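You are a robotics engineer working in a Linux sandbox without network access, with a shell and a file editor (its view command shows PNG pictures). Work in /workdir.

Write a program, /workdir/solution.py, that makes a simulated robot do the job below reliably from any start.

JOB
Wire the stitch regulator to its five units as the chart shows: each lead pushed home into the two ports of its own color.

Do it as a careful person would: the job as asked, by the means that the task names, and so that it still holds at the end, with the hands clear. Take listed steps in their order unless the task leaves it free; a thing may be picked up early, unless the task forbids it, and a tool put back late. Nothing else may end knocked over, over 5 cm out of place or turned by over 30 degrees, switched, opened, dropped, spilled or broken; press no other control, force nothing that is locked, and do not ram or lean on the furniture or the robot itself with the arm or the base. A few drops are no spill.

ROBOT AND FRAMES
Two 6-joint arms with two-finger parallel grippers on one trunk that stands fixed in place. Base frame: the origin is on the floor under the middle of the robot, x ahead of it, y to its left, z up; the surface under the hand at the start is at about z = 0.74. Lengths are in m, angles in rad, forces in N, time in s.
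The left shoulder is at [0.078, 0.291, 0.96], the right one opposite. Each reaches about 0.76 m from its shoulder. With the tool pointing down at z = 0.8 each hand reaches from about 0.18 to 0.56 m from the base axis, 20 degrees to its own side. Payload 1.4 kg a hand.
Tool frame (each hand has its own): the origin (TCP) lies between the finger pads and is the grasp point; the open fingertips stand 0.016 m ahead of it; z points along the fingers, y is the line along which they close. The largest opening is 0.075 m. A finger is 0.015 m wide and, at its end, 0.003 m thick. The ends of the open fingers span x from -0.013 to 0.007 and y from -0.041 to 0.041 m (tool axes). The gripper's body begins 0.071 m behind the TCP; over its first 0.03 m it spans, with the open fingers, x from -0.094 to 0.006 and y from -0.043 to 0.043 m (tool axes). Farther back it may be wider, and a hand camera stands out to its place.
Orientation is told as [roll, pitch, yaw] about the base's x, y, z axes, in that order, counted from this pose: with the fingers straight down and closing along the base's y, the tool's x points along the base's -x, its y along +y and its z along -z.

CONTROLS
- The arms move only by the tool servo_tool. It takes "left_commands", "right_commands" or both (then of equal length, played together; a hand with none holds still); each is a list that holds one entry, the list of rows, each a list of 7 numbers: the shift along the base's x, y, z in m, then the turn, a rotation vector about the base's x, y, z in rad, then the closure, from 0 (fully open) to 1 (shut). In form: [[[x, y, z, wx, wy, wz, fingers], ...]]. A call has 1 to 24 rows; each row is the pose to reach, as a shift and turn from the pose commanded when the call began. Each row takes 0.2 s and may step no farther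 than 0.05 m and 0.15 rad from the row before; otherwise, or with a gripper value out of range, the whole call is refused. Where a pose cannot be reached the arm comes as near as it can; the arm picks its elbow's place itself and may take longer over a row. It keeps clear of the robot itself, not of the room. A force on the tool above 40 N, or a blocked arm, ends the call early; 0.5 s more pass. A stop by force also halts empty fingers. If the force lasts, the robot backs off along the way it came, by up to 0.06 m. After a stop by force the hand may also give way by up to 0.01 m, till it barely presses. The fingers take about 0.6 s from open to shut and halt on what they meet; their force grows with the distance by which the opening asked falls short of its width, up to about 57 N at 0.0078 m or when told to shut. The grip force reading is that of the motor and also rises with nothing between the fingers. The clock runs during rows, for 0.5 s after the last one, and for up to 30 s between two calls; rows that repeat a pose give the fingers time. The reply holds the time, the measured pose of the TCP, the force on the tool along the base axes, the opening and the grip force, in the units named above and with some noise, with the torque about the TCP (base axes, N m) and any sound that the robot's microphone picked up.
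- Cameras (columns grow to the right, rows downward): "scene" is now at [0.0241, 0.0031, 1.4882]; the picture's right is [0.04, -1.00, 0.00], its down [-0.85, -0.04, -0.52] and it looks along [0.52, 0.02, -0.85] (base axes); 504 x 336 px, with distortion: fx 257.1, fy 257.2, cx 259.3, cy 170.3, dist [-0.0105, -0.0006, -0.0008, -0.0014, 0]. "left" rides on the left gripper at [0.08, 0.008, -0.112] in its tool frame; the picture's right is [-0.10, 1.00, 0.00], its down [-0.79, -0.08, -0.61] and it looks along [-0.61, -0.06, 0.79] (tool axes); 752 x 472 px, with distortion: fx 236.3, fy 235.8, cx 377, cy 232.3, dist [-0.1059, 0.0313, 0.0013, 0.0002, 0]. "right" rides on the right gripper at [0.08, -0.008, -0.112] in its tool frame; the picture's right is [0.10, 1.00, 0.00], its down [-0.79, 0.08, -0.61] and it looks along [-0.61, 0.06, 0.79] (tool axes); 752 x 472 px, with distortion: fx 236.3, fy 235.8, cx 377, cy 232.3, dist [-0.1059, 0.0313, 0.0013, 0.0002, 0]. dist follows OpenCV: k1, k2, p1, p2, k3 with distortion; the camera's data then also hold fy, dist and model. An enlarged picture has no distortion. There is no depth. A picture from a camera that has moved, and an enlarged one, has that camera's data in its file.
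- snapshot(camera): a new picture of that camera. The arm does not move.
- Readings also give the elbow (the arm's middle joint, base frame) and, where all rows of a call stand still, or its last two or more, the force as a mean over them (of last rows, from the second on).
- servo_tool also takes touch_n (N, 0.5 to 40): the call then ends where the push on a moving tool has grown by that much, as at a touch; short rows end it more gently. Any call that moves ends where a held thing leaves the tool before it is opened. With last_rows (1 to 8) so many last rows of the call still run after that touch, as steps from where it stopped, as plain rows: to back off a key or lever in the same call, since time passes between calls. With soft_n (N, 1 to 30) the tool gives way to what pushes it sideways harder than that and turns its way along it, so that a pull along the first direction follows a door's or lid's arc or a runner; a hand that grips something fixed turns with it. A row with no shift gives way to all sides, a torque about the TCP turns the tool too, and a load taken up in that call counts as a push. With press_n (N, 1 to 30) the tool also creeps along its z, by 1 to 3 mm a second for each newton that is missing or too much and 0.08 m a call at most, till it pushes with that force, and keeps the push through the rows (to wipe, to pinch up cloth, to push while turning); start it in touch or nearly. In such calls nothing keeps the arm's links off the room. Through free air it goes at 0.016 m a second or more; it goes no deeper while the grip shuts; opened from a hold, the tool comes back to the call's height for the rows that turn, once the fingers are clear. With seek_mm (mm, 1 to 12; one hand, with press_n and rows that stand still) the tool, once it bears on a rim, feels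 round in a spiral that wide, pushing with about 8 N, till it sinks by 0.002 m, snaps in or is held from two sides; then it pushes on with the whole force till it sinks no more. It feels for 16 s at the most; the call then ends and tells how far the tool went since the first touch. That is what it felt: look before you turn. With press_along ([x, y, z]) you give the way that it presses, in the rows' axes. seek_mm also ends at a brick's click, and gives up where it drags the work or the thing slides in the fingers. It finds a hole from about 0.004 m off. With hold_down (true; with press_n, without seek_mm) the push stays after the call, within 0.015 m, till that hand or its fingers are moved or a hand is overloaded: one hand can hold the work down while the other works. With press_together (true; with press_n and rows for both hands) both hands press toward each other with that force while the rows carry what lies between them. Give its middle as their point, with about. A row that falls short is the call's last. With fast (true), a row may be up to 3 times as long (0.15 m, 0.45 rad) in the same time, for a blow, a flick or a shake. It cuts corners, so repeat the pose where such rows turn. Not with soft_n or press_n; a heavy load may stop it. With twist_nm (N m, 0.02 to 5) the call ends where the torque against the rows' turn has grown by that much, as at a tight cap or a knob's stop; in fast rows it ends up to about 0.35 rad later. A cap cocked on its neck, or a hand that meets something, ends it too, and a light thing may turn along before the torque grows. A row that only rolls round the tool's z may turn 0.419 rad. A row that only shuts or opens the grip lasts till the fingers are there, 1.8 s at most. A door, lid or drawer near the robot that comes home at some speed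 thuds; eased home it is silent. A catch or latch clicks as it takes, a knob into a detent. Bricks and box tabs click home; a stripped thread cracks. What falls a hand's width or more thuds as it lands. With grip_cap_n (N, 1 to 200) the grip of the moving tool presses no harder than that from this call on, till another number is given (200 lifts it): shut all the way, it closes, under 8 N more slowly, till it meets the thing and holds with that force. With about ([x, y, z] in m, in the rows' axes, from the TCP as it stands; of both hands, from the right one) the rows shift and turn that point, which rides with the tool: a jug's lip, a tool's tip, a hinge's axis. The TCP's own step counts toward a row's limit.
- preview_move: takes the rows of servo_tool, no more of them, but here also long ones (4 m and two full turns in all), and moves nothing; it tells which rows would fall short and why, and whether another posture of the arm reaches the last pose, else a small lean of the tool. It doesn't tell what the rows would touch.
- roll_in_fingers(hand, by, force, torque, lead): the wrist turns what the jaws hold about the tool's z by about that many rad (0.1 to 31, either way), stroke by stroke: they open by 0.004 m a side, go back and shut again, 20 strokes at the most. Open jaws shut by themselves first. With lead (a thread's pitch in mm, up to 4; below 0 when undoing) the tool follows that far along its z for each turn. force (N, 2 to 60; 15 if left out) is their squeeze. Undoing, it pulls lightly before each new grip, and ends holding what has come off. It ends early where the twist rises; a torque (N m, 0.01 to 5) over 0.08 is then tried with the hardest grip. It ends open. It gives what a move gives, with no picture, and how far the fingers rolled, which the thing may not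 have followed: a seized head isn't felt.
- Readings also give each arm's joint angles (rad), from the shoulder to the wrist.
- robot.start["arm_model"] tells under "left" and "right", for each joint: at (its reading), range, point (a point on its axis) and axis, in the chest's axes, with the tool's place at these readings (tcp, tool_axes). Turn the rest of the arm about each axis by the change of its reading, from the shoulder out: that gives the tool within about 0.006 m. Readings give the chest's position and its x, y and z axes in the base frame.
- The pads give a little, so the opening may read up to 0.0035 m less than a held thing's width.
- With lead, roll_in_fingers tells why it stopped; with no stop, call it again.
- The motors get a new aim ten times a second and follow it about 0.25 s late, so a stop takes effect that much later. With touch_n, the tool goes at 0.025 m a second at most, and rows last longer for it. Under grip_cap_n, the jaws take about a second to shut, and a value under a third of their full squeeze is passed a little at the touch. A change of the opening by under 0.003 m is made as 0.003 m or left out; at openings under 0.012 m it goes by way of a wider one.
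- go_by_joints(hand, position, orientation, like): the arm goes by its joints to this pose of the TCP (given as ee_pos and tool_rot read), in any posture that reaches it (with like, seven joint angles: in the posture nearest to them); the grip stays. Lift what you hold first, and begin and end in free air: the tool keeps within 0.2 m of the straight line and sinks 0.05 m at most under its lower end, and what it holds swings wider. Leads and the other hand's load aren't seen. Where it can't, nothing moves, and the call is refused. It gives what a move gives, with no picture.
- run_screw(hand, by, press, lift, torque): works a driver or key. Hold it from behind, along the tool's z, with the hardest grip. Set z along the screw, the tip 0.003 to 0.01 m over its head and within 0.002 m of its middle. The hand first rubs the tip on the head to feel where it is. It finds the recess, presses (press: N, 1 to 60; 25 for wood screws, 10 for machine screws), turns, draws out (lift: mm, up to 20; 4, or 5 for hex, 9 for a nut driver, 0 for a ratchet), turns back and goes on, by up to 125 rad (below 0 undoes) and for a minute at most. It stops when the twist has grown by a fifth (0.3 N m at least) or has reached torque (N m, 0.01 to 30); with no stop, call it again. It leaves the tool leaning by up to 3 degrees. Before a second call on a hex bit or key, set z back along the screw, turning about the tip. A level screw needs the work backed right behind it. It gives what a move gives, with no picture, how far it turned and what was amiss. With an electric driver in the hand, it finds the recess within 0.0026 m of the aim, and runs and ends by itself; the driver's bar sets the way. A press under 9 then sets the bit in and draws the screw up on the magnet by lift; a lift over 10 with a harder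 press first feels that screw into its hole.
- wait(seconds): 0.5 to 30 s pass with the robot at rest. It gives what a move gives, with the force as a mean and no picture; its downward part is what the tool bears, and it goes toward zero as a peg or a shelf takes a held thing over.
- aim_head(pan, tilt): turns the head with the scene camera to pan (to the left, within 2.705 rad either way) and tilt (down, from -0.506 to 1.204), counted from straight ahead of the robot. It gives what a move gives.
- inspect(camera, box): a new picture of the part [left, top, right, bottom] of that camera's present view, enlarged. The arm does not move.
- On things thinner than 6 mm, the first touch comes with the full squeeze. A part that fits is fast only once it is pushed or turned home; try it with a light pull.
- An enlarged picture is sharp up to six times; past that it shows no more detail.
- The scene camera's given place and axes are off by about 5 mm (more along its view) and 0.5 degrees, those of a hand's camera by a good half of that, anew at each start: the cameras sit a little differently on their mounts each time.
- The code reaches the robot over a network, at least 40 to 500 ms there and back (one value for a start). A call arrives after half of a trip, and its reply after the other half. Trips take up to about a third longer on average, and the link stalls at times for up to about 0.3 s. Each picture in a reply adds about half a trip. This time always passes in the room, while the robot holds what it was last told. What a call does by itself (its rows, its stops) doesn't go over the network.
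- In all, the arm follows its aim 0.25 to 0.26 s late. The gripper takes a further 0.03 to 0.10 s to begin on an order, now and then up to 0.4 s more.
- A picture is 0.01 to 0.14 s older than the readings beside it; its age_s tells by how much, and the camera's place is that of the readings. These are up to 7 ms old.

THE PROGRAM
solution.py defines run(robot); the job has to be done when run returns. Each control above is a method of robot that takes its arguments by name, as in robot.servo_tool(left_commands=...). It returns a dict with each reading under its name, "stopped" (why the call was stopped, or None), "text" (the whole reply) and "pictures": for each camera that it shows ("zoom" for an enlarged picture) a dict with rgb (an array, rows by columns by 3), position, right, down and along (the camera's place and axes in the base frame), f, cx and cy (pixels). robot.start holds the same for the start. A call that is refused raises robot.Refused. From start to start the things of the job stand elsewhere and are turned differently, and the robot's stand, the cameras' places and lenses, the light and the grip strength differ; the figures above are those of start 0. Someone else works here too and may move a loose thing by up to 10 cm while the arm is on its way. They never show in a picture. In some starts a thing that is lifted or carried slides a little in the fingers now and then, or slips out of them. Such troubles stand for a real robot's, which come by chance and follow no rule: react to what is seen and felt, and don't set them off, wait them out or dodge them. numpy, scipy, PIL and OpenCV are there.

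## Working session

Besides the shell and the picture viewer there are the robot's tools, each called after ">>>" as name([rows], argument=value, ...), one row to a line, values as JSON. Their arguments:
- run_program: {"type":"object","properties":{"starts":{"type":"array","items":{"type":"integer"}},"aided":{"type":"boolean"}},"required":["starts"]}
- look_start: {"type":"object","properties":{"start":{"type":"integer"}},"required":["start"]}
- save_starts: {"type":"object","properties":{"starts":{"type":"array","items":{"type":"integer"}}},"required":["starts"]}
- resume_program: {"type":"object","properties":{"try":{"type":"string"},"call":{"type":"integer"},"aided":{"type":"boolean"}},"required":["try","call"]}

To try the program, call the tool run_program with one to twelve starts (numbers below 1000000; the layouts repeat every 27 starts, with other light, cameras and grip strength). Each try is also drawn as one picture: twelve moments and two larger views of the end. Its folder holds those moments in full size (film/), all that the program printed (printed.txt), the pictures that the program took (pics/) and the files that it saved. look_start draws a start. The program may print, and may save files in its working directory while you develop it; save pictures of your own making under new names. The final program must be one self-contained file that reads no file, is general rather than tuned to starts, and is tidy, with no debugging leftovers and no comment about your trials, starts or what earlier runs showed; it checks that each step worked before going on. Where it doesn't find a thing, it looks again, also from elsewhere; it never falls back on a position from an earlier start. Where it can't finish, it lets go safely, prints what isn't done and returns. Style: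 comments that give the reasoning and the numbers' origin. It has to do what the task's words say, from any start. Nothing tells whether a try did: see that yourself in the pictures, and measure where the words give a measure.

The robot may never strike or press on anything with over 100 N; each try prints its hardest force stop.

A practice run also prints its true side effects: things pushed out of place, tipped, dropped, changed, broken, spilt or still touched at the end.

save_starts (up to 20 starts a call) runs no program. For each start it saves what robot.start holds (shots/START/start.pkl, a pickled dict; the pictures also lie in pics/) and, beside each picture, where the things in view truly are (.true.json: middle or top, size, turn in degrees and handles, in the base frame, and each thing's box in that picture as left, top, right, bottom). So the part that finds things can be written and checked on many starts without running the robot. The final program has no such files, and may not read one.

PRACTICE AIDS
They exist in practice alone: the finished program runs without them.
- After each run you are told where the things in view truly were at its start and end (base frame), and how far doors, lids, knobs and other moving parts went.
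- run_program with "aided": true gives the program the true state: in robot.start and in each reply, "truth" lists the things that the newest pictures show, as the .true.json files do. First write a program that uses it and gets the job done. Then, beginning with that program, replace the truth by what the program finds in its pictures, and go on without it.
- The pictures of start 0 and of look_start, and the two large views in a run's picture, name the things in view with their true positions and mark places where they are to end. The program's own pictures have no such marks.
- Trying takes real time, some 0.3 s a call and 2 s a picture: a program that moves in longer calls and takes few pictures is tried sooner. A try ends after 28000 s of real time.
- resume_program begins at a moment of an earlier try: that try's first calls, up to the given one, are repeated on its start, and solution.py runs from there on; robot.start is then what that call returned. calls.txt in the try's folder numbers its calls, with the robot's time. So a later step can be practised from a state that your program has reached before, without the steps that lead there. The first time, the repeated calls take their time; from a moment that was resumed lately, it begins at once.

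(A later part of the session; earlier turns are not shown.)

```bash
cd /workdir && ls && wc -l src/* && cat src/d_fingers.py && cat b.sh
```

```text
__pycache__
an1.py
an10.py
an11.py
an12.py
an13.py
an14.py
an15.py
an16.py
an17.py
an2.py
an3.py
an30.py
an31.py
an32.py
an33.py
an34.py
an35.py
an36.py
an4.py
an40.py
an41.py
an42.py
an43.py
an44.py
an45.py
an46.py
an47.py
an48.py
an49.py
an5.py
an50.py
an51.py
an52.py
an53.py
an6.py
an7.py
an8.py
an9.py
b.sh
ba.py
brief.py
dev.py
e1.py
ed.py
exp
kin.py
mont.py
o.png
pics
runs
shots
solution.py
src
src_022
src_029
src_030
src_032
src_033
src_035
src_044
src_048
start0
sub.py
t1.py
t2.py
vis0.py
    79 src/a_geo.py
   187 src/b_see.py
   193 src/c_plug.py
    52 src/d_fingers.py
   234 src/e_hand.py
    59 src/f_room.py
   143 src/g_space.py
    90 src/h_layout.py
   211 src/i_plan.py
   500 src/j_skills.py
   101 src/k_run.py
  1849 total

# ---------------------------------------------------------------------------
# The hand's own fingers tell where its camera really sits.
# ---------------------------------------------------------------------------
OPENING = 0.075
FINGERTIP = np.array([0.0053, 0.0015, 0.0148])  # tool frame, of a shut finger: the corner that is nearest the camera


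def finger_outline(side):
    """The open fingers' ends as their camera sees them: points and outward directions, tool frame.
    side is +1 for the left hand, whose camera sits toward the tool's +y, and -1 for the right."""
    points, outs = [], []
    for sign in (1, -1):
        pad = 6.0 if sign == side else 7.2      # more of the far finger's pad is in view
        lines = [((5.5, -26), (1.2, -2)), ((0.4, -0.1), (-0.4, -0.1)), ((-2.2, -2.3), (-pad, -17.4))]   # mm
        for a, b in np.array(lines):
            t = np.linspace(0, 1, max(5, int(np.linalg.norm(b - a))))[:, None]
            flat, (dy, dz) = 0.001 * (a + t * (b - a)), unit(b - a)
            points.append((FINGERTIP + Y * OPENING / 2 + np.c_[0 * t, flat]) * [1, sign, 1])
            outs.append(np.tile([0, dz * sign, -dy], (len(t), 1)))
    return np.vstack(points), np.vstack(outs)


def fit_fingers(view, tool, side):
    """The true pose of the tool, given one that may be some mm off, and the share of the outline that fits."""
    points, outs = finger_outline(side)
    light = np.log(cv2.GaussianBlur(view.rgb.max(2), (0, 0), 0.7) + 15)

    def contrast(shifts):
        inner, outer = [sample(light, view.project(tool(shifts[:, None] + points + s * outs))) for s in (-0.001, 0.001)]
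        return np.clip(outer - inner, 0, 0.5).mean(1)

    span = np.arange(-0.010, 0.0101, 0.0007)
    eye = unit(tool.inv()(view.pose.p))
    shifts = np.array([a * Y + b * unit(np.cross(Y, eye)) + c * eye for a in span for b in span for c in (-0.004, 0, 0.004)])
    change = np.r_[shifts[contrast(shifts).argmax()], 0, 0, 0]

    def moved(x):
        return tool @ Pose(x[:3], turn(x[3:]))

    for band in (0.0015, 0.001, 0.0007):
        offsets = np.arange(-band, band + 1e-9, 0.0001)
        uv = view.project(moved(change)(points[:, None] + offsets[:, None] * outs[:, None]))
        found, rise = strongest(gaussian_filter1d(sample(light, uv), 1.5, axis=1, order=1), offsets)
        spot = points + found[:, None] * outs
        edge = view.project(moved(change)(spot))
        normal = unit((view.project(moved(change)(spot + 1e-3 * np.cross(outs, X))) - edge)[:, ::-1] * [1, -1])
        good = rise > 0.02
        change, _, error = solve(lambda x: ((view.project(moved(x)(points)) - edge) * normal).sum(1)[good], 0.6,
                                 information_of([0.004] * 3, [0.001] * 3), change, 4)
    return moved(change), (np.abs(error) < 1.0).sum() / len(points)

#!/bin/bash
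cd /workdir; cat src/[a-y]_*.py "$@" > solution.py; python3 -m py_compile solution.py
```

```bash
cd /workdir && cat src/a_geo.py src/b_see.py && cat dev.py
```

```text
import itertools
from collections import Counter, defaultdict, namedtuple
from contextlib import suppress

import cv2
import numpy as np
from scipy.linalg import block_diag
from scipy.ndimage import gaussian_filter1d, map_coordinates
from scipy.spatial.distance import cdist
from scipy.spatial.transform import Rotation

# ---------------------------------------------------------------------------
# The things of the job, in metres, as measured in enlarged pictures.
# ---------------------------------------------------------------------------
TABLE = 0.74
# The units stand fixed in one row. Each port: its colour and its place along the row,
# counted to the left from the regulator's middle port.
PORTS = [("black", 0.335), ("yellow", 0.255), ("green", 0.178),
         ("black", 0.100), ("yellow", 0.050), ("green", 0.0), ("blue", -0.050), ("red", -0.100),
         ("blue", -0.205), ("red", -0.315)]
PORT_Z = TABLE + 0.042
PLATE = np.array([0.01505, 0.01355])        # half width and height of a port's plate, inside its white frame
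COLOURS = ["black", "yellow", "green", "blue", "red"]

X, Y, Z = np.eye(3)
DOWN = np.diag([-1.0, 1.0, -1.0])           # the tool's axes at roll = pitch = yaw = 0


def turn(vector):
    return cv2.Rodrigues(np.asarray(vector, float))[0]


def turn_of(matrix):
    return Rotation.from_matrix(matrix).as_rotvec()


def unit(vector):
    return vector / np.linalg.norm(vector, axis=-1, keepdims=True)


def wrap(angle):
    return (angle + np.pi) % (2 * np.pi) - np.pi


class Pose:
    """A place p and axes R (as columns). Small changes are 6 numbers: a shift and a turn about p."""

    def __init__(self, p, R):
        self.p, self.R = np.array(p, float), np.array(R, float)

    def __matmul__(self, other):
        return Pose(self.p + self.R @ other.p, self.R @ other.R)

    def __call__(self, points):
        return np.asarray(points) @ self.R.T + self.p

    def __sub__(self, other):
        return np.r_[self.p - other.p, turn_of(self.R @ other.R.T)]

    def __add__(self, change):
        return Pose(self.p + change[:3], turn(change[3:]) @ self.R)

    def shifted(self, shift):
        return Pose(self.p + shift, self.R)

    def inv(self):
        return Pose(-self.R.T @ self.p, self.R.T)

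    def heading(self):
        return np.arctan2(self.R[1, 0], self.R[0, 0])


def level(p, heading):
    return Pose(p, turn(Z * heading))


def aim(p, yaw, pitch):
    """A tool pose: turned by yaw about the vertical, with the fingers leaning forward by pitch."""
    return Pose(p, turn(Z * yaw) @ turn(-Y * pitch) @ DOWN)

# ---------------------------------------------------------------------------
# Pictures
# ---------------------------------------------------------------------------
# Each colour's hue and half width of hue (degrees), and the saturation that it has at least.
HUES = {"yellow": (52, 26, 0.33), "green": (128, 42, 0.24), "blue": (218, 38, 0.3), "red": (356, 28, 0.35)}


class View:
    """A picture with its lens, and the camera's pose (axes: right, down, along)."""

    def __init__(self, picture, balance=None):
        rgb = np.asarray(picture["rgb"], "f4")[..., :3]
        if balance is None:
            # The light parts of a whole picture are mostly table, which is taken as grey.
            light = rgb.min(2)
            table = np.median(rgb[light >= np.percentile(light, 75)], axis=0) + 1
            balance = table.mean() / table
        self.rgb, self.balance = rgb * balance, balance
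        u, _, v = np.linalg.svd(np.array([picture["right"], picture["down"], picture["along"]], float).T)
        self.told = self.pose = Pose(picture["position"], u @ v)
        self.f = np.array([picture["f"], picture.get("fy", picture["f"])], float)
        self.centre = np.array([picture["cx"], picture["cy"]]) - 0.5     # given from the pixels' corners
        self.dist = np.array(picture.get("dist", np.zeros(5)), float)
        self.maps = {}

    def project(self, points, pose=None):
        pose = pose or self.pose
        seen = (np.asarray(points) - pose.p) @ pose.R
        depth = np.maximum(seen[..., 2], 1e-3)
        a, b = seen[..., 0] / depth, seen[..., 1] / depth
        k1, k2, p1, p2, _ = self.dist
        r = a * a + b * b
        gain = 1 + r * (k1 + r * k2) if k2 >= 0 else 1 + k1 * np.minimum(r, 4) + k2 * np.minimum(r, 4) ** 2
        return np.stack([a * gain + 2 * p1 * a * b + p2 * (r + 2 * a * a),
                         b * gain + p1 * (r + 2 * b * b) + 2 * p2 * a * b], -1) * self.f + self.centre

    def inside(self, uv, margin=1):
        height, width = self.rgb.shape[:2]
        return ((uv > margin) & (uv < np.array([width, height]) - 1 - margin)).all(-1)

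    def warp(self, image, points):
        uv = np.clip(self.project(points), -9, 9999).astype("f4")
        return cv2.remap(image, uv[..., 0], uv[..., 1], cv2.INTER_LINEAR), self.inside(uv)

    def map(self, name):
        """'white': the weakest channel. A colour's name: 0 to 1, how much each pixel has that colour."""
        if name not in self.maps:
            rgb = cv2.GaussianBlur(self.rgb, (0, 0), 0.6)
            if name == "white":
                value = rgb.min(2)
            else:
                # Saturation and hue, so that shade matters little; the 25 keeps the grain of dark parts out.
                strength = (rgb.max(2) - rgb.min(2)) / (rgb.max(2) + 25)
                hue, width, full = HUES[name]
                off = np.abs((cv2.cvtColor(rgb, cv2.COLOR_RGB2HSV)[..., 0] - hue + 180) % 360 - 180)
                value = np.clip(1.5 * strength / full - 0.5, 0, 1) * np.clip((width - off) / 10, 0, 1)
            self.maps[name] = value
        return self.maps[name]


class Camera:
    def __init__(self, robot, name):
        self.robot, self.name, self.lens = robot, name, None

    def whole(self):
        picture = self.robot.snapshot(camera=self.name)["pictures"][self.name]
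        self.lens = View(picture, self.lens and self.lens.balance)
        return self.lens

    def enlarged(self, pose, at, zoom):
        """An enlarged picture round a point, for a camera that now has this pose."""
        size = np.array(self.lens.rgb.shape[1::-1])
        half = size / (2 * zoom)
        middle = np.clip(self.lens.project(at, pose), half, size - half)
        box = [int(v) for v in (*(middle - half), *(middle + half))]
        return View(self.robot.inspect(camera=self.name, box=box)["pictures"]["zoom"], self.lens.balance)


def sample(image, uv):
    return map_coordinates(image, [uv[..., 1], uv[..., 0]], order=1, mode="nearest")


def solve(residual, spread, information, start=None, steps=6):
    """Robust Gauss-Newton. residual(x) has errors of about spread, with outliers; x has the prior mean 0
    and the given information matrix. Returns x, the data's own information and the last residuals."""
    x = np.zeros(len(information)) if start is None else np.array(start, float)
    for _ in range(steps):
        r = residual(x)
        J = np.stack([residual(x + d) - r for d in np.eye(len(x)) * 1e-6], 1) / 1e-6
        weight = 1 / (spread ** 2 + r ** 2)
        H = J.T @ (J * weight[:, None])
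        x = x - np.linalg.solve(H + information, J.T @ (weight * r) + information @ x)
    return x, H, residual(x)


def information_of(*deviations):
    return np.diag(1 / np.hstack(deviations) ** 2)


def strongest(profiles, offsets):
    """Where each profile peaks (between its samples, by a parabola), and how high."""
    rows = np.arange(len(profiles))
    k = profiles[:, 1:-1].argmax(1) + 1
    a, b, c = profiles[rows, k - 1], profiles[rows, k], profiles[rows, k + 1]
    between = np.clip(0.5 * (a - c) / np.minimum(a - 2 * b + c, -1e-9), -1, 1)
    return offsets[k] + between * (offsets[1] - offsets[0]), np.where((b >= a) & (b >= c), b, 0)


# ---------------------------------------------------------------------------
# The row of ports. Its frame: origin in the regulator's middle port, x into the ports, y along the row.
# ---------------------------------------------------------------------------
def plate_spots(view, row, reach):
    """The middles of the coloured plates, each sought within reach of where it is expected."""
    step = 0.001
    span = np.arange(-reach - 0.02, reach + 0.02 + step / 2, step)
    a, b = np.abs(np.meshgrid(*[np.arange(-0.02, 0.02 + step / 2, step)] * 2))
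    ring = ((a < PLATE[0]) & (b < PLATE[1]) & ((a > 0.006) | (b > 0.004))).astype("f4")
    pattern = ring / ring.sum() - (1 - ring) / (1 - ring).sum()
    points, spots = [], []
    for colour, along in PORTS:
        if colour == "black":
            continue
        ys, zs = np.meshgrid(span + along, span)
        flat, _ = view.warp(view.map(colour), row(np.stack([0 * ys, ys, zs], -1)))
        _, score, _, (i, k) = cv2.minMaxLoc(cv2.matchTemplate(flat, pattern, cv2.TM_CCORR))
        if score > 0.45:
            points.append(row([0, along, 0]))
            spots.append(view.project(row([0, along + i * step - reach, k * step - reach])))
    return np.array(points), np.array(spots)


def frame_edges(view, row, pose, reach):
    """Points on the inner edge of the plates' white frames: the model's point, the pixel found for it,
    the edge's normal there, and 2 * port + (1 if upright). Only edges with the plate's colour inside and
    white outside count."""
    t = np.linspace(-0.85, 0.85, 8)
    sides = [((s, u), (s, 0)) for s in (-1, 1) for u in t] + [((u, s), (0, s)) for s in (-1, 1) for u in t]
    spot = np.array([[0, along + a * PLATE[0], b * PLATE[1]] for _, along in PORTS for (a, b), _ in sides])
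    out = np.array([[0, a, b] for _ in PORTS for _, (a, b) in sides], float)
    port = np.repeat(np.arange(len(PORTS)), len(sides))
    offsets = np.arange(-reach, reach + 1e-9, 0.0001)
    uv = view.project(row(spot[:, None] + offsets[:, None] * out[:, None]), pose)
    white = view.map("white")
    found, rise = strongest(gaussian_filter1d(sample(white, uv), 2, axis=1, order=1), offsets)

    def pixel(shift):
        return view.project(row(spot + (found + shift)[:, None] * out), pose)

    edge, inner, line = pixel(0), pixel(-0.0017), pixel(0.0006)
    good = view.inside(uv).all(1) & (rise > 0) & (sample(white, line) > 1.25 * sample(white, inner) + 8)
    good &= np.linalg.norm(edge - inner, axis=1) > 0.7
    colours = np.array([colour for colour, _ in PORTS])[port]
    for colour in COLOURS[1:]:
        has = sample(view.map(colour), inner) > 0.3
        good &= np.where(colours == colour, has, ~has | (colours != "black"))
    good &= (colours != "black") | (sample(white, pixel(0.0026)) < 0.8 * sample(white, line))
    tangent = view.project(row(spot + found[:, None] * out + 1e-3 * np.cross(out, X)), pose) - edge
    normal = unit(tangent[:, ::-1] * [1, -1] + 1e-9)
    normal *= np.sign((normal * (edge - inner)).sum(1, keepdims=True))
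    return row(spot)[good], edge[good], normal[good], (2 * port + (out[:, 1] != 0))[good]


def fit_row(view, row, covariance, reach=0.0):
    """The camera's pose as the ports show it. Returns the change of view.pose, the picture's information
    on it and the number of edge points that fit at each port; None if too little of the row is seen."""
    prior = np.linalg.inv(covariance)
    change = np.zeros(6)
    if reach:
        points, spots = plate_spots(view, row, reach)
        if len(points):
            pixel = view.f[0] / np.linalg.norm(points - view.pose.p, axis=1)
            change, _, _ = solve(lambda x: ((view.project(points, view.pose + x) - spots) / pixel[:, None]).ravel(),
                                 0.002, prior, steps=12)
    # Blur draws the thin frame's inner edge inward; that shift, in pixels, is fitted as a seventh number.
    prior, change = block_diag(prior, 4.0 if view.dist.any() else 50.0), np.r_[change, 0]
    for band in (0.005, 0.003, 0.0015, 0.0012):
        points, edge, normal, kind = frame_edges(view, row, view.pose + change[:6], band)
        if len(points) < 16:
            return None
        spread = max(0.35, 0.12 * band * view.f[0] / np.linalg.norm(points - view.pose.p, axis=1).min())
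        change, H, error = solve(lambda x: ((view.project(points, view.pose + x[:6]) - edge) * normal).sum(1) - x[6],
                                 spread, prior, change, 4)
    fitting = np.abs(error) < 0.8
    fits = np.bincount(kind[fitting], minlength=2 * len(PORTS)).reshape(-1, 2).min(1)    # both ways, at each port
    information = H[:6, :6] - np.outer(H[:6, 6], H[6, :6]) / (H[6, 6] + prior[6, 6])
    return (change[:6], information, fits) if (fits >= 4).sum() >= 2 and fitting.mean() > 0.7 else None
import glob, json, pickle, os
for _f in sorted(glob.glob('/workdir/src/[a-y]_*.py')): exec(compile(open(_f).read(),_f,'exec'))
np.set_printoptions(precision=4,suppress=True,linewidth=200)
def loadpic(f):
    d=json.load(open(f[:-4]+'.json')); d['rgb']=cv2.imread(f)[:,:,::-1].copy(); return d
def load(f,bal=None): return View(loadpic(f),bal)
def piclog(run):
    L=pickle.load(open(f'runs/{run}/log.pkl','rb')); fs=[f for f in sorted(glob.glob(f'runs/{run}/pics/*.png'),key=lambda f:int(os.path.basename(f).split('_')[0])) if not os.path.basename(f).startswith('000')]
    return list(zip(fs,[l for l in L if l[1] in ('snapshot','inspect')]))
def draw_plug(v,plug,colour,im=None,k=1):
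    im=bgr(v) if im is None else im
    pts=body_outline(plug.inv()(v.pose.p))[0]
    for u in v.project(plug(pts)): cv2.circle(im,tuple(int(round(a)) for a in u),0,(255,0,255),-1)
    for C in (tip_corners(colour),boot_corners()):
        cv2.polylines(im,[np.int32(cv2.convexHull(np.float32(v.project(plug(C))))*16)],True,(255,255,0),1,cv2.LINE_AA,4)
    return im
def crop(im,c,w,h=None,k=1):
    h=h or w; return cv2.resize(cv2.getRectSubPix(im,(w,h),(float(int(c[0]))+0.5,float(int(c[1]))+0.5)),None,fx=k,fy=k,interpolation=cv2.INTER_CUBIC)
from mont import mont
def bgr(v): return np.ascontiguousarray(np.clip(v.rgb[:,:,::-1],0,255).astype('u1'))
def fmt(P): return f"{(P.p*1e3).round(1)} {np.degrees(Rotation.from_matrix(P.R).as_euler('xyz')).round(1)}"
def d6(d): return f"{(d[:3]*1e3).round(1)} {np.degrees(d[3:]).round(1)}"
class Run:
    def __init__(s,name):
        s.dir='/workdir/runs/'+name; s.log,P,s.moves=pickle.load(open(s.dir+'/log.pkl','rb'))
        fs=[f for f in sorted(glob.glob(s.dir+'/pics/*.png'),key=lambda f:int(os.path.basename(f).split('_')[0])) if not os.path.basename(f).startswith('000_')]
        fs=fs[len(fs)-len(P):] if len(fs)>len(P) else fs
        s.P={p[0]:(f,)+p[1:] for p,f in zip(P,fs)}; s.notes=open(s.dir+'/notes.txt').read().split('\n')
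        w=[l for l in s.notes if ' row [' in l]
        if w:
            a=np.array(w[0].split('row')[1].replace('[',' ').replace(']',' ').split(),float); s.row=level(a[:3]/1e3,np.radians(a[5]))
    def view(s,n):
        f,name,p,R,tp,tR,bal=s.P[n]; v=load(f,bal); v.pose=Pose(p,R); v.tool=tp is not None and Pose(tp,tR); v.file=f; return v
    def truth(s,n):
        for l in s.log[:n][::-1]:
            if l[3].get('truth'): return l[3]['truth']
    def top(s,n,step=0.001,z=0.745):
        xs=s.row.p[0]+np.arange(0.06,-0.32,-step); ys=s.row.p[1]+np.arange(0.52,-0.52,-step)
        G=np.stack([*np.meshgrid(xs,ys,indexing='ij'),np.full((len(xs),len(ys)),z)],-1); out=np.zeros(G.shape,'u1')
        for k in (n-2,n,n-1):
            v=s.view(k); im,seen=v.warp(bgr(v),G); out[seen]=im[seen]
        cv2.putText(out,f'{os.path.basename(s.dir)} {n}',(3,14),cv2.FONT_HERSHEY_SIMPLEX,0.5,(255,0,255),1); return out
    def layouts(s): return [int(l.split()[0]) for l in s.notes if ' LAYOUT' in l]
def scatter(x,y,c=None,xl=None,yl=None,title='',size=(220,130),grid=10):
    im=np.full((size[1],size[0],3),255,'u1'); x=np.array(x,float); y=np.array(y,float)
    xl=xl or ((x.min(),x.max()+1e-9) if len(x) else (0,1)); yl=yl or (y.min(),y.max()+1e-9)
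    f=lambda a,b:(int((a-xl[0])/(xl[1]-xl[0])*(size[0]-1)),int((yl[1]-b)/(yl[1]-yl[0])*(size[1]-1)))
    for g in np.arange(np.ceil(yl[0]/grid)*grid,yl[1],grid): cv2.line(im,f(xl[0],g),f(xl[1],g),(120,)*3 if abs(g)<1e-9 else (220,)*3)
    for i in range(len(x)): cv2.circle(im,f(x[i],y[i]),1,c[i] if c else (0,0,0),-1)
    cv2.putText(im,title,(2,10),cv2.FONT_HERSHEY_SIMPLEX,0.35,(0,100,0),1); cv2.rectangle(im,(0,0),(size[0]-1,size[1]-1),(0,0,0)); return im
```

```bash
cd /workdir && cat src/c_plug.py src/e_hand.py
```

```text
# ---------------------------------------------------------------------------
# Plugs. A plug's frame: origin in the middle of its body, x toward its tip, z through its broad face.
# ---------------------------------------------------------------------------
BODY = np.array([0.015, 0.009, 0.0075])     # half sizes of the body, the same for all plugs
ROUNDING = 0.003                            # radius of the body's edges
ON_SIDE = BODY[[0, 2, 1]]                   # those of a plug that stands on its side
BOOT = 0.010                                # length of the cone that leads the cable out
# The metal tip: length, half width, half height.
TIPS = {"black": (0.010, 0.0028, 0.0028), "yellow": (0.013, 0.0058, 0.004), "green": (0.013, 0.0058, 0.004),
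        "blue": (0.009, 0.006, 0.0023), "red": (0.030, 0.0032, 0.0032)}
ROUND_TIPS = ("black", "red")               # these go in with the plug on its side too
CORNERS = np.array(list(itertools.product((-1, 1), repeat=3)), float)


def tip_corners(colour):
    length, width, height = TIPS[colour]
    return CORNERS * [length / 2, width, height] + X * (BODY[0] + length / 2)


def boot_corners(length=BOOT):
    width = np.where(CORNERS[:, :1] > 0, 0.004, 0.0022)
    return CORNERS * (X * length / 2 + width * (Y + Z)) - X * (BODY[0] + length / 2)


def covered(uv, outline, margin=0.0):
    hull = cv2.convexHull(np.float32(outline))
    return np.array([cv2.pointPolygonTest(hull, (float(u), float(v)), True) > -margin for u, v in uv], bool)


def body_outline(eye, body):
    """Points of the body's outline seen from eye, half a millimetre apart, with the outward direction and
    the outline's direction. The body is a core box with a ball rolled round it."""
    core = body - ROUNDING
    points, outs, alongs = [], [], []
    for signs in CORNERS:
        corner = signs * core
        ray = unit(corner - eye)
        across = unit(np.cross(ray, Y if abs(ray[1]) < 0.7 else X))
        for angle in np.arange(0, 2 * np.pi, 0.0005 / ROUNDING):
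            out = np.cos(angle) * across + np.sin(angle) * np.cross(ray, across)
            if (out * signs).min() > 0.05:
                points.append(corner + (ROUNDING - 0.0001) * out)       # the corners are cut a little flat
                outs.append(out)
                alongs.append(np.cross(ray, out))
        for axis in np.flatnonzero(signs > 0):
            along = np.eye(3)[axis]
            out = unit(np.cross(along, ray))
            out *= np.sign(out @ signs)
            if (out * signs).min() > -0.02:
                length = 2 * core[axis]
                for t in np.linspace(0, length, int(length * np.linalg.norm(np.cross(along, ray)) / 0.0005) + 2):
                    points.append(corner - t * along + ROUNDING * out)
                    outs.append(out)
                    alongs.append(along)
    return np.array(points), np.array(outs), np.array(alongs)


def plug_edges(view, plug, colour, reach, hidden, body):
    """Points of the body's outline (plug frame), the pixels found for them and the normals there."""
    eye = plug.inv()(view.pose.p)
    points, outs, alongs = body_outline(eye, body)
    uv = view.project(plug(points))
    pixel = view.f[0] / np.linalg.norm(eye)
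    free = ~covered(uv, view.project(plug(boot_corners(BOOT + 0.004))), 0.001 * pixel)
    if hidden:
        free &= ~hidden(points, plug(points))
    if eye[0] > 0:
        free &= ~covered(uv, view.project(plug(tip_corners(colour))), 0.0005 * pixel)
    points, outs, alongs = points[free], outs[free], alongs[free]
    offsets = np.arange(-reach, reach + 1e-9, 0.0001)
    lines = points[:, None] + offsets[:, None] * outs[:, None]
    # Each profile is the mean of three side by side, against the grain of the picture.
    uv = np.stack([view.project(plug(lines + s * alongs[:, None])) for s in (-0.0004, 0, 0.0004)])
    rgb = np.log(np.stack([sample(view.rgb[..., c], uv).mean(0) for c in range(3)], -1) + 15)
    slope = gaussian_filter1d(rgb, 1.5, axis=1, order=1)
    if colour == "black":
        has = None
        strength = np.abs(slope.mean(2))
        least = 0.012
    else:
        has = sample(view.map(colour), uv).mean(0)
        fall = np.maximum(-gaussian_filter1d(has, 2.5, axis=1, order=1), 0)
        strength = np.sqrt(np.linalg.norm(slope, axis=2) * fall)
        least = 0.025
    found, height = strongest(strength * np.exp(-0.5 * (offsets / reach) ** 2), offsets)
    edge = view.project(plug(points + found[:, None] * outs))
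    tangent = view.project(plug(points + found[:, None] * outs + 1e-3 * alongs)) - edge
    good = view.inside(uv[1]).all(1) & (height > least)
    return points[good], edge[good], unit(tangent[:, ::-1] * [1, -1] + 1e-9)[good], len(points)


def fit_plug(view, plug, colour, deviations, bands=(0.003, 0.002, 0.001, 0.0007), hidden=None, body=BODY):
    """Refines a plug's pose on its outline. deviations: how far the pose may be off, along and about
    the plug's axes. hidden tells which points to leave out. Returns the pose and the share of the outline
    that fits."""
    def moved(x):
        return plug @ Pose(x[:3], turn(x[3:]))

    prior = information_of(deviations)
    pixel = view.f[0] / np.linalg.norm(plug.p - view.pose.p)
    change = np.zeros(6)
    for band in bands:
        points, edge, normal, count = plug_edges(view, moved(change), colour, band, hidden, body)
        if len(points) < 10:
            return plug, 0.0
        change, _, error = solve(lambda x: ((view.project(moved(x)(points)) - edge) * normal).sum(1),
                                 max(0.6, 0.2 * band * pixel), prior, change, 4)
    fit_plug.last = (points, edge, normal, error)  #DBG
    return moved(change), (np.abs(error) < max(0.7, 0.0003 * pixel)).sum() / count


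def plane(xs, ys, z):
    return np.stack([*np.meshgrid(xs, ys), np.full((len(ys), len(xs)), z)], -1)


def from_above(view, colour, xs, ys, z, dark=0.7):
    """The picture laid onto a level plane: how much each spot has the lead's colour, and where it is in view."""
    grid = plane(xs, ys, z)
    if colour != "black":
        return view.warp(view.map(colour), grid)
    # Black is what has no colour and less than the share dark of the light of the table round it.
    light, seen = view.warp(view.rgb.max(2), grid)
    light[~seen] = np.median(light[seen]) if seen.any() else 1
    size = int(0.04 / (xs[1] - xs[0])) | 1
    ground = cv2.morphologyEx(cv2.blur(light, (3, 3)), cv2.MORPH_CLOSE, np.ones((size, size)))
    coloured, _ = view.warp(sum(view.map(other) for other in COLOURS[1:]), grid)
    return np.clip(0.5 + (dark - light / (ground + 1)) / 0.3, 0, 1) * np.clip(1 - 3 * coloured, 0, 1), seen


def find_plugs(view, colour, low, high, step=0.001):
    """Plugs of a colour that lie on the table between the corners low and high, as (score, pose), best first."""
    z = TABLE + BODY[2]
    margin = int(0.06 / step)
    xs, ys = [np.arange(a - margin * step, b + margin * step, step) for a, b in zip(low, high)]
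    flat, _ = from_above(view, colour, xs, ys, z)
    disc = cv2.getStructuringElement(cv2.MORPH_ELLIPSE, (int(0.016 / step) | 1,) * 2).astype("f4")
    solid = cv2.GaussianBlur(cv2.filter2D(flat, -1, disc / disc.sum()), (0, 0), 0.004 / step)
    peaks = (solid == cv2.dilate(solid, disc.astype("u1"))) & (solid > 0.45)
    peaks = np.argwhere(peaks[margin:-margin, margin:-margin]) + margin
    half, play = int(0.042 / step), int(0.012 / step)
    found = []
    for k, i in sorted(peaks, key=lambda peak: -solid[tuple(peak)])[:10]:
        middle = np.array([xs[i], ys[k], z])
        window = flat[k - half - play:k + half + play + 1, i - half - play:i + half + play + 1]

        def shape(plug, points):
            rays = plug(points) - view.pose.p
            spots = view.pose.p + rays * ((z - view.pose.p[2]) / rays[:, 2:])
            hull = cv2.convexHull(np.int32(np.round(((spots - middle)[:, :2] / step + half) * 16)))
            return cv2.fillConvexPoly(np.zeros((2 * half + 1,) * 2, "f4"), hull, 1, shift=4)

        best = (0, None)
        for heading in np.radians(np.arange(0, 360, 7.5)):
            plug = level(middle, heading)
            # The body has the colour and the ring round it has not. The boot and the cable's start,
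            # against the same spot before the tip, tell back from front.
            body = shape(plug, CORNERS * (BODY - 0.001))
            tail = shape(plug, boot_corners(BOOT + 0.008) * [1, 0.8, 0.5]) * (1 - body)
            nose = shape(plug, boot_corners(BOOT + 0.008) * [-1, 0.8, 0.5]) * (1 - body)
            ring = shape(plug, CORNERS * (BODY + [0.004, 0.004, 0])) * (1 - shape(plug, CORNERS * BODY)) * (1 - tail)
            pattern = sum(weight * part / max(part.sum(), 1)
                          for weight, part in ((0.75, body), (-0.75, ring), (0.25, tail), (-0.25, nose)))
            _, score, _, spot = cv2.minMaxLoc(cv2.matchTemplate(window, pattern.astype("f4"), cv2.TM_CCORR))
            if score > best[0]:
                best = (score, plug.shifted(np.r_[np.array(spot) - play, 0] * step))
        if best[0] > 0.3:
            found.append(best)
    found.sort(key=lambda item: -item[0])
    return [item for n, item in enumerate(found)
            if all(np.linalg.norm(item[1].p - other.p) > 0.016 for _, other in found[:n])]


def refine_plug(view, colour, plug, search):
    """A plug's pose in a near view, and how well it fits. It may lie on its side, or tilted on a cable.
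    Its outline does not tell back from front, so that stays as given."""
    def score(guess, deviations):
        fit, share = fit_plug(view, guess, colour, deviations)
        # A narrower plug looks like one that is farther off, but none lies below the table.
        return fit, share - max(TABLE + BODY[2] - 0.004 - fit.p[2], 0) / 0.012

    guesses = [plug]
    for _, found in find_plugs(view, colour, plug.p[:2] - 0.03, plug.p[:2] + 0.03, 0.0007)[:2] if search else []:
        guesses.append(level(found.p, found.heading() + np.pi * (np.cos(found.heading() - plug.heading()) < 0)))
        guesses.append(level(found.p, plug.heading()))
    fit, share = max((score(guess, [0.005, 0.005, 0.003, 0.01, 0.01, 0.2]) for guess in guesses), key=lambda item: item[1])
    if share < 0.8:
        flat = [level(guess.p, guess.heading()) for guess in [fit] + guesses[1:2]]
        guesses = [fit] + [pose @ Pose(Z * 0.002, turn(np.array(tilt))) for pose in flat
                           for tilt in ((np.pi / 2, 0, 0), (0.75, 0, 0), (-0.75, 0, 0), (0, 0.25, 0), (0, -0.25, 0))]
        fit, share = max([(fit, share + 0.1)] + [score(guess, [0.004] * 3 + [0.15, 0.1, 0.1]) for guess in guesses],
                         key=lambda item: item[1])
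    return fit, share

# ---------------------------------------------------------------------------
# An arm with its hand and camera
# ---------------------------------------------------------------------------
JOINTS = [0, 1, 3, 4, 5, 6]                 # the readings' third joint is a dummy
# A moving joint trails its command by this much (rad), its friction over its stiffness.
FRICTION = np.array([0.004, 0.0112, 0.0092, 0.0075, 0.009, 0.006])


class Setback(Exception):
    """A step did not work out; the text says how."""


class Hand:
    """All poses that go in and out are true ones, in the frame of the table and the row of ports. The
    difference to the readings (joint offsets, sag, the stand) is learnt from each picture of the row."""

    def __init__(self, robot, name, model):
        self.robot, self.name, self.side = robot, name, 1 if name == "left" else -1
        chest = np.array(robot.start["chest position"])
        self.home_q = np.array(model["at"])[JOINTS]
        self.limits = np.array(model["range"])[JOINTS]
        self.points = np.array(model["point"])[JOINTS] + chest
        self.axes = unit(np.array(model["axis"])[JOINTS])
        u, _, v = np.linalg.svd(np.array(model["tool_axes"]).T)
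        self.home = Pose(model["tcp"] + chest, u @ v)
        self.told_mount = Pose([0.08, 0.0078 * self.side, -0.1116],
                               turn([-0.4962, -0.5471, 1.6016] if self.side > 0 else [-0.5327, -0.4841, 1.4156]))
        self.mount, self.camera = self.told_mount, Camera(robot, name)
        # Errors: 6 joint offsets, the give of 4 joints under the arm's weight (rad per N m), the stand's shift.
        self.errors = np.r_[np.zeros(6), 0.001, 0.005, 0.005, 0.005, np.zeros(3)]
        self.doubt = np.diag(np.r_[0.02, 0.015, 0.02, 0.03, 0.03, 0.04, 0.001, 0.003, 0.01, 0.015, 0.010, 0.008, 0.003] ** 2)
        self.rest = self.sighted = np.zeros(6)
        self.pull = np.zeros(6)             # what a cable's pull adds to the lag of the soft wrist joints
        self.opening = OPENING
        self.update(robot.start)
        self.command = self.reading
        self.heard = ""

    # --- kinematics ---
    def chain(self, q):
        """The tool's pose at joint angles q, and each joint's point and axis."""
        R, shift, points, axes = np.eye(3), np.zeros(3), [], []
        for point, axis, angle in zip(self.points, self.axes, q - self.home_q):
            points.append(R @ point + shift)
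            axes.append(R @ axis)
            R = R @ turn(axis * angle)
            shift = points[-1] - R @ point
        return Pose(shift, R) @ self.home, np.array(points), np.array(axes)

    def jacobian(self, q, at=None):
        tool, points, axes = self.chain(q)
        return np.vstack([np.cross(axes, (tool.p if at is None else at) - points).T, axes.T])

    def invert(self, tool, q):
        """Joint angles near q for a pose in the arm's own frame (limits aside), and how far they miss it."""
        scale = np.array([1, 1, 1, 0.2, 0.2, 0.2])
        for _ in range(30):
            now, points, axes = self.chain(q)
            miss = (tool - now) * scale
            if np.linalg.norm(miss) < 2e-5:
                break
            J = np.vstack([np.cross(axes, now.p - points).T, 0.2 * axes.T])
            step = J.T @ np.linalg.solve(J @ J.T + 1e-5 * np.eye(6), miss)
            q = q + step * min(1, 0.5 / np.abs(step).max())
            q[2] = max(q[2], 0.2)               # keeps the elbow on its side of the stretched arm
        return q, np.linalg.norm(miss)

    def error_terms(self, q):
        """How each of the first ten errors shows in the joint angles at q. The masses are rough."""
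        tool, points, axes = self.chain(q)
        masses = [(1.2, points[1:3].mean(0)), (1.0, points[2:4].mean(0)), (0.45, points[4]), (0.4, points[5]),
                  (0.8, tool([-0.035, 0, -0.11]))]
        loads = [sum(9.81 * m * np.cross(Z, at - points[j]) @ axes[j] for m, at in masses[max(j - 1, 0):])
                 for j in range(6)]
        return np.hstack([np.eye(6), np.diag(loads)[:, 1:5]])

    def offsets(self, q):
        """True joint angles less the readings. What the model left over at the last sighting counts nearby."""
        return self.error_terms(q) @ self.errors[:10] + self.rest * np.exp(-np.sum((q - self.sighted) ** 2) / 0.5)

    def true_at(self, q):
        return self.chain(q + self.offsets(q))[0].shifted(self.errors[10:])

    def joints_for(self, tool, q=None):
        """The joint readings at which the tool truly has this pose, or None if it is out of reach."""
        if q is None:
            # Start from a middle posture that faces the spot, with the wrist rolled the short way.
            facing = np.arctan2(*(tool.p - self.points[0])[1::-1])
            roll = wrap(np.arctan2(-tool.R[0, 1], tool.R[1, 1]) - facing)
            q = np.array([-self.side * facing, 0.6, 1.7, 0.4, 1.57, self.side * roll])
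        q, miss = self.invert(tool.shifted(-self.errors[10:]), q)
        return q - self.offsets(q - self.offsets(q)) if miss < 1e-4 else None

    def room(self, q):
        """How far (rad) the posture is from the nearest joint limit or the stretched elbow."""
        return -1 if q is None else min((q - self.limits[:, 0]).min(), (self.limits[:, 1] - q).min(), q[2] - 0.45)

    # --- state ---
    def update(self, reply):
        self.reading = Pose(reply[self.name + "_ee_pos"],
                            Rotation.from_euler("xyz", reply[self.name + "_tool_rot"]).as_matrix() @ DOWN)
        self.q = self.invert(self.reading, np.array(reply[self.name + "_joint angles"])[JOINTS])[0]
        self.force = np.array(reply[self.name + "_contact_force"])
        self.width = reply[self.name + "_gripper_width"]

    @property
    def tool(self):
        return self.true_at(self.q)

    @property
    def lag(self):
        return self.invert(self.command, self.q)[0] - self.q

    def look(self, at=None, zoom=1):
        """A new picture, whole or enlarged round a point; its pose is the best guess of the true one."""
        view = self.camera.whole() if zoom == 1 else self.camera.enlarged(self.tool @ self.mount, at, zoom)
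        self.reading = view.told @ self.told_mount.inv()
        self.q = self.invert(self.reading, self.q)[0]
        view.pose = self.tool @ self.mount
        return view

    def sight_row(self, view, row):
        """Fits the row in a picture of this hand, sets the picture's pose and learns from it (a Kalman step).
        Returns the count of fitting points at each port, or None."""
        J = np.hstack([self.jacobian(self.q, view.pose.p) @ self.error_terms(self.q), np.eye(6)[:, :3]])
        unsteady = np.diag(np.r_[[0.0015] * 3, [0.005] * 3] ** 2)     # what the errors' model leaves over
        spread = J @ self.doubt @ J.T + unsteady
        unsure = np.trace(spread[3:, 3:]) > 0.02 ** 2
        fit = fit_row(view, row, spread) if np.abs(self.q - self.sighted).max() < 0.1 else None
        fit = fit or fit_row(view, row, 4 * spread, 0.045 if unsure else 0.015)
        if fit is None:
            return None
        change, information, fits = fit
        view.pose = view.pose + change
        self.rest = np.zeros(6)
        if np.abs(self.q - self.sighted).max() > 0.1:       # nearer by, the picture tells nothing new of the model
            gain = self.doubt @ J.T @ np.linalg.inv(spread)
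            self.errors = self.errors + gain @ (view.pose - self.tool @ self.mount)
            left = np.linalg.inv(np.linalg.inv(spread) + information)
            self.doubt = self.doubt - gain @ (spread - left) @ gain.T
        self.sighted = self.q
        self.rest = np.linalg.solve(self.jacobian(self.q, view.pose.p), view.pose - self.tool @ self.mount)
        return fits

    # --- motion ---
    def send(self, aims, fast=False):
        """Plays aims (joint angles as commanded), a row each, or more where the step is longer than a row
        may be. Returns why it stopped, or None."""
        closure = float(np.clip(1 - self.opening / OPENING, 0, 1))
        poses, last = [], self.command
        for aim in aims:
            pose = self.chain(aim)[0]
            step = pose - last
            count = int(max(np.linalg.norm(step[:3]) / 0.048, np.linalg.norm(step[3:]) / 0.145) / (3 if fast else 1)) + 1
            poses += [last + step * (n + 1) / count for n in range(count)]
            last = pose
        self.heard = ""
        while poses:
            # A call takes 24 rows; none of them may turn by half a circle from its start.
            count = 24 if all(np.linalg.norm((pose - self.command)[3:]) < 3 for pose in poses[:24]) else 20
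            rows = [[*map(float, pose - self.command), closure] for pose in poses[:count]]
            try:
                reply = self.robot.servo_tool(**{self.name + "_commands": [rows]}, fast=fast)
            except self.robot.Refused as refusal:
                return f"refused: {refusal}"
            self.update(reply)
            self.heard += str(reply.get("heard") or "")
            self.command, poses = poses[:count][-1], poses[count:]
            if reply["stopped"] or "out of reach" in reply["text"]:
                self.reset_command()
                return reply["stopped"] or "out of reach"
        return None

    def follow(self, path, touching=False):
        """Moves through joint readings, easing into the last. Each joint is led by the lag of its friction,
        on the side it moves to. What the wrist misses in free air is made up for in the next move."""
        before = path[-2] if len(path) > 1 else self.q
        path = path[:-1] + [before + t * (path[-1] - before) for t in (0.65, 0.92, 1)]
        lag, last, aims = self.pull + np.clip(self.lag - self.pull, -FRICTION, FRICTION), self.q, []
        for q in path:
            moves = np.abs(q - last) > 0.0006
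            lag, last = np.where(moves, self.pull + np.sign(q - last) * FRICTION, lag), np.where(moves, q, last)
            aims.append(q + lag)
        why = self.send(aims)
        if why:
            raise Setback(why)
        if not touching:
            self.pull[3:] = np.clip(self.pull + 0.7 * (path[-1] - self.q), -0.02, 0.02)[3:]

    def path(self, *goals, step=0.04, start=None):
        """Joint readings along straight lines through the goals, or None if part of it is out of reach."""
        path, q = [], self.q if start is None else start
        for goal in goals:
            now, end = self.true_at(q), self.joints_for(goal)
            if self.room(end) < -0.1:
                return None
            if path and np.linalg.norm(goal - now) < 0.001:
                continue
            # The turn about the vertical goes the way that the wrist's roll allows, even if it is the long way.
            spin = self.side * ((end[5] - end[0]) - (q[5] - q[0]))
            spin += wrap(np.arctan2(-goal.R[0, 1], goal.R[1, 1]) - np.arctan2(-now.R[0, 1], now.R[1, 1]) - spin)
            tilt = turn_of(turn(-Z * spin) @ goal.R @ now.R.T)
            count = int(max(np.linalg.norm(goal.p - now.p) / step, np.hypot(spin, np.linalg.norm(tilt)) / 0.125)) + 1
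            for t in np.arange(1, count + 1) / count:
                q = self.joints_for(Pose(now.p + t * (goal.p - now.p), turn(Z * spin * t) @ turn(tilt * t) @ now.R), q)
                if q is None or (q < self.limits[:, 0] + 0.01).any() or (q > self.limits[:, 1] - 0.01).any():
                    return None
                path.append(q)
        return path

    def swing(self, goal, start):
        """Joint readings that go evenly from start to those of the goal, or None if that is out of reach."""
        end = self.joints_for(goal)
        return list(np.linspace(start, end, int(np.abs(end - start).max() / 0.09) + 2)[1:]) if self.room(end) > 0 else None

    def move(self, *goals, step=0.04, touching=False):
        path = self.path(*goals, step=step)
        if path is None:
            raise Setback("out of reach")
        self.follow(path, touching)

    def grip(self, opening):
        self.opening = opening
        return self.send([self.q + self.lag] * 2)

    def reset_command(self):
        """Rows count from the commanded pose, which a stop of either arm leaves unknown. Naming a pose
        outright mends that."""
        pose = self.command = self.reading
        angles = Rotation.from_matrix(pose.R @ DOWN).as_euler("xyz")
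        with suppress(self.robot.Refused):
            self.update(self.robot.go_by_joints(hand=self.name, position=pose.p.tolist(), orientation=angles.tolist(),
                                                like=np.insert(self.q, 2, 0).tolist()))
```

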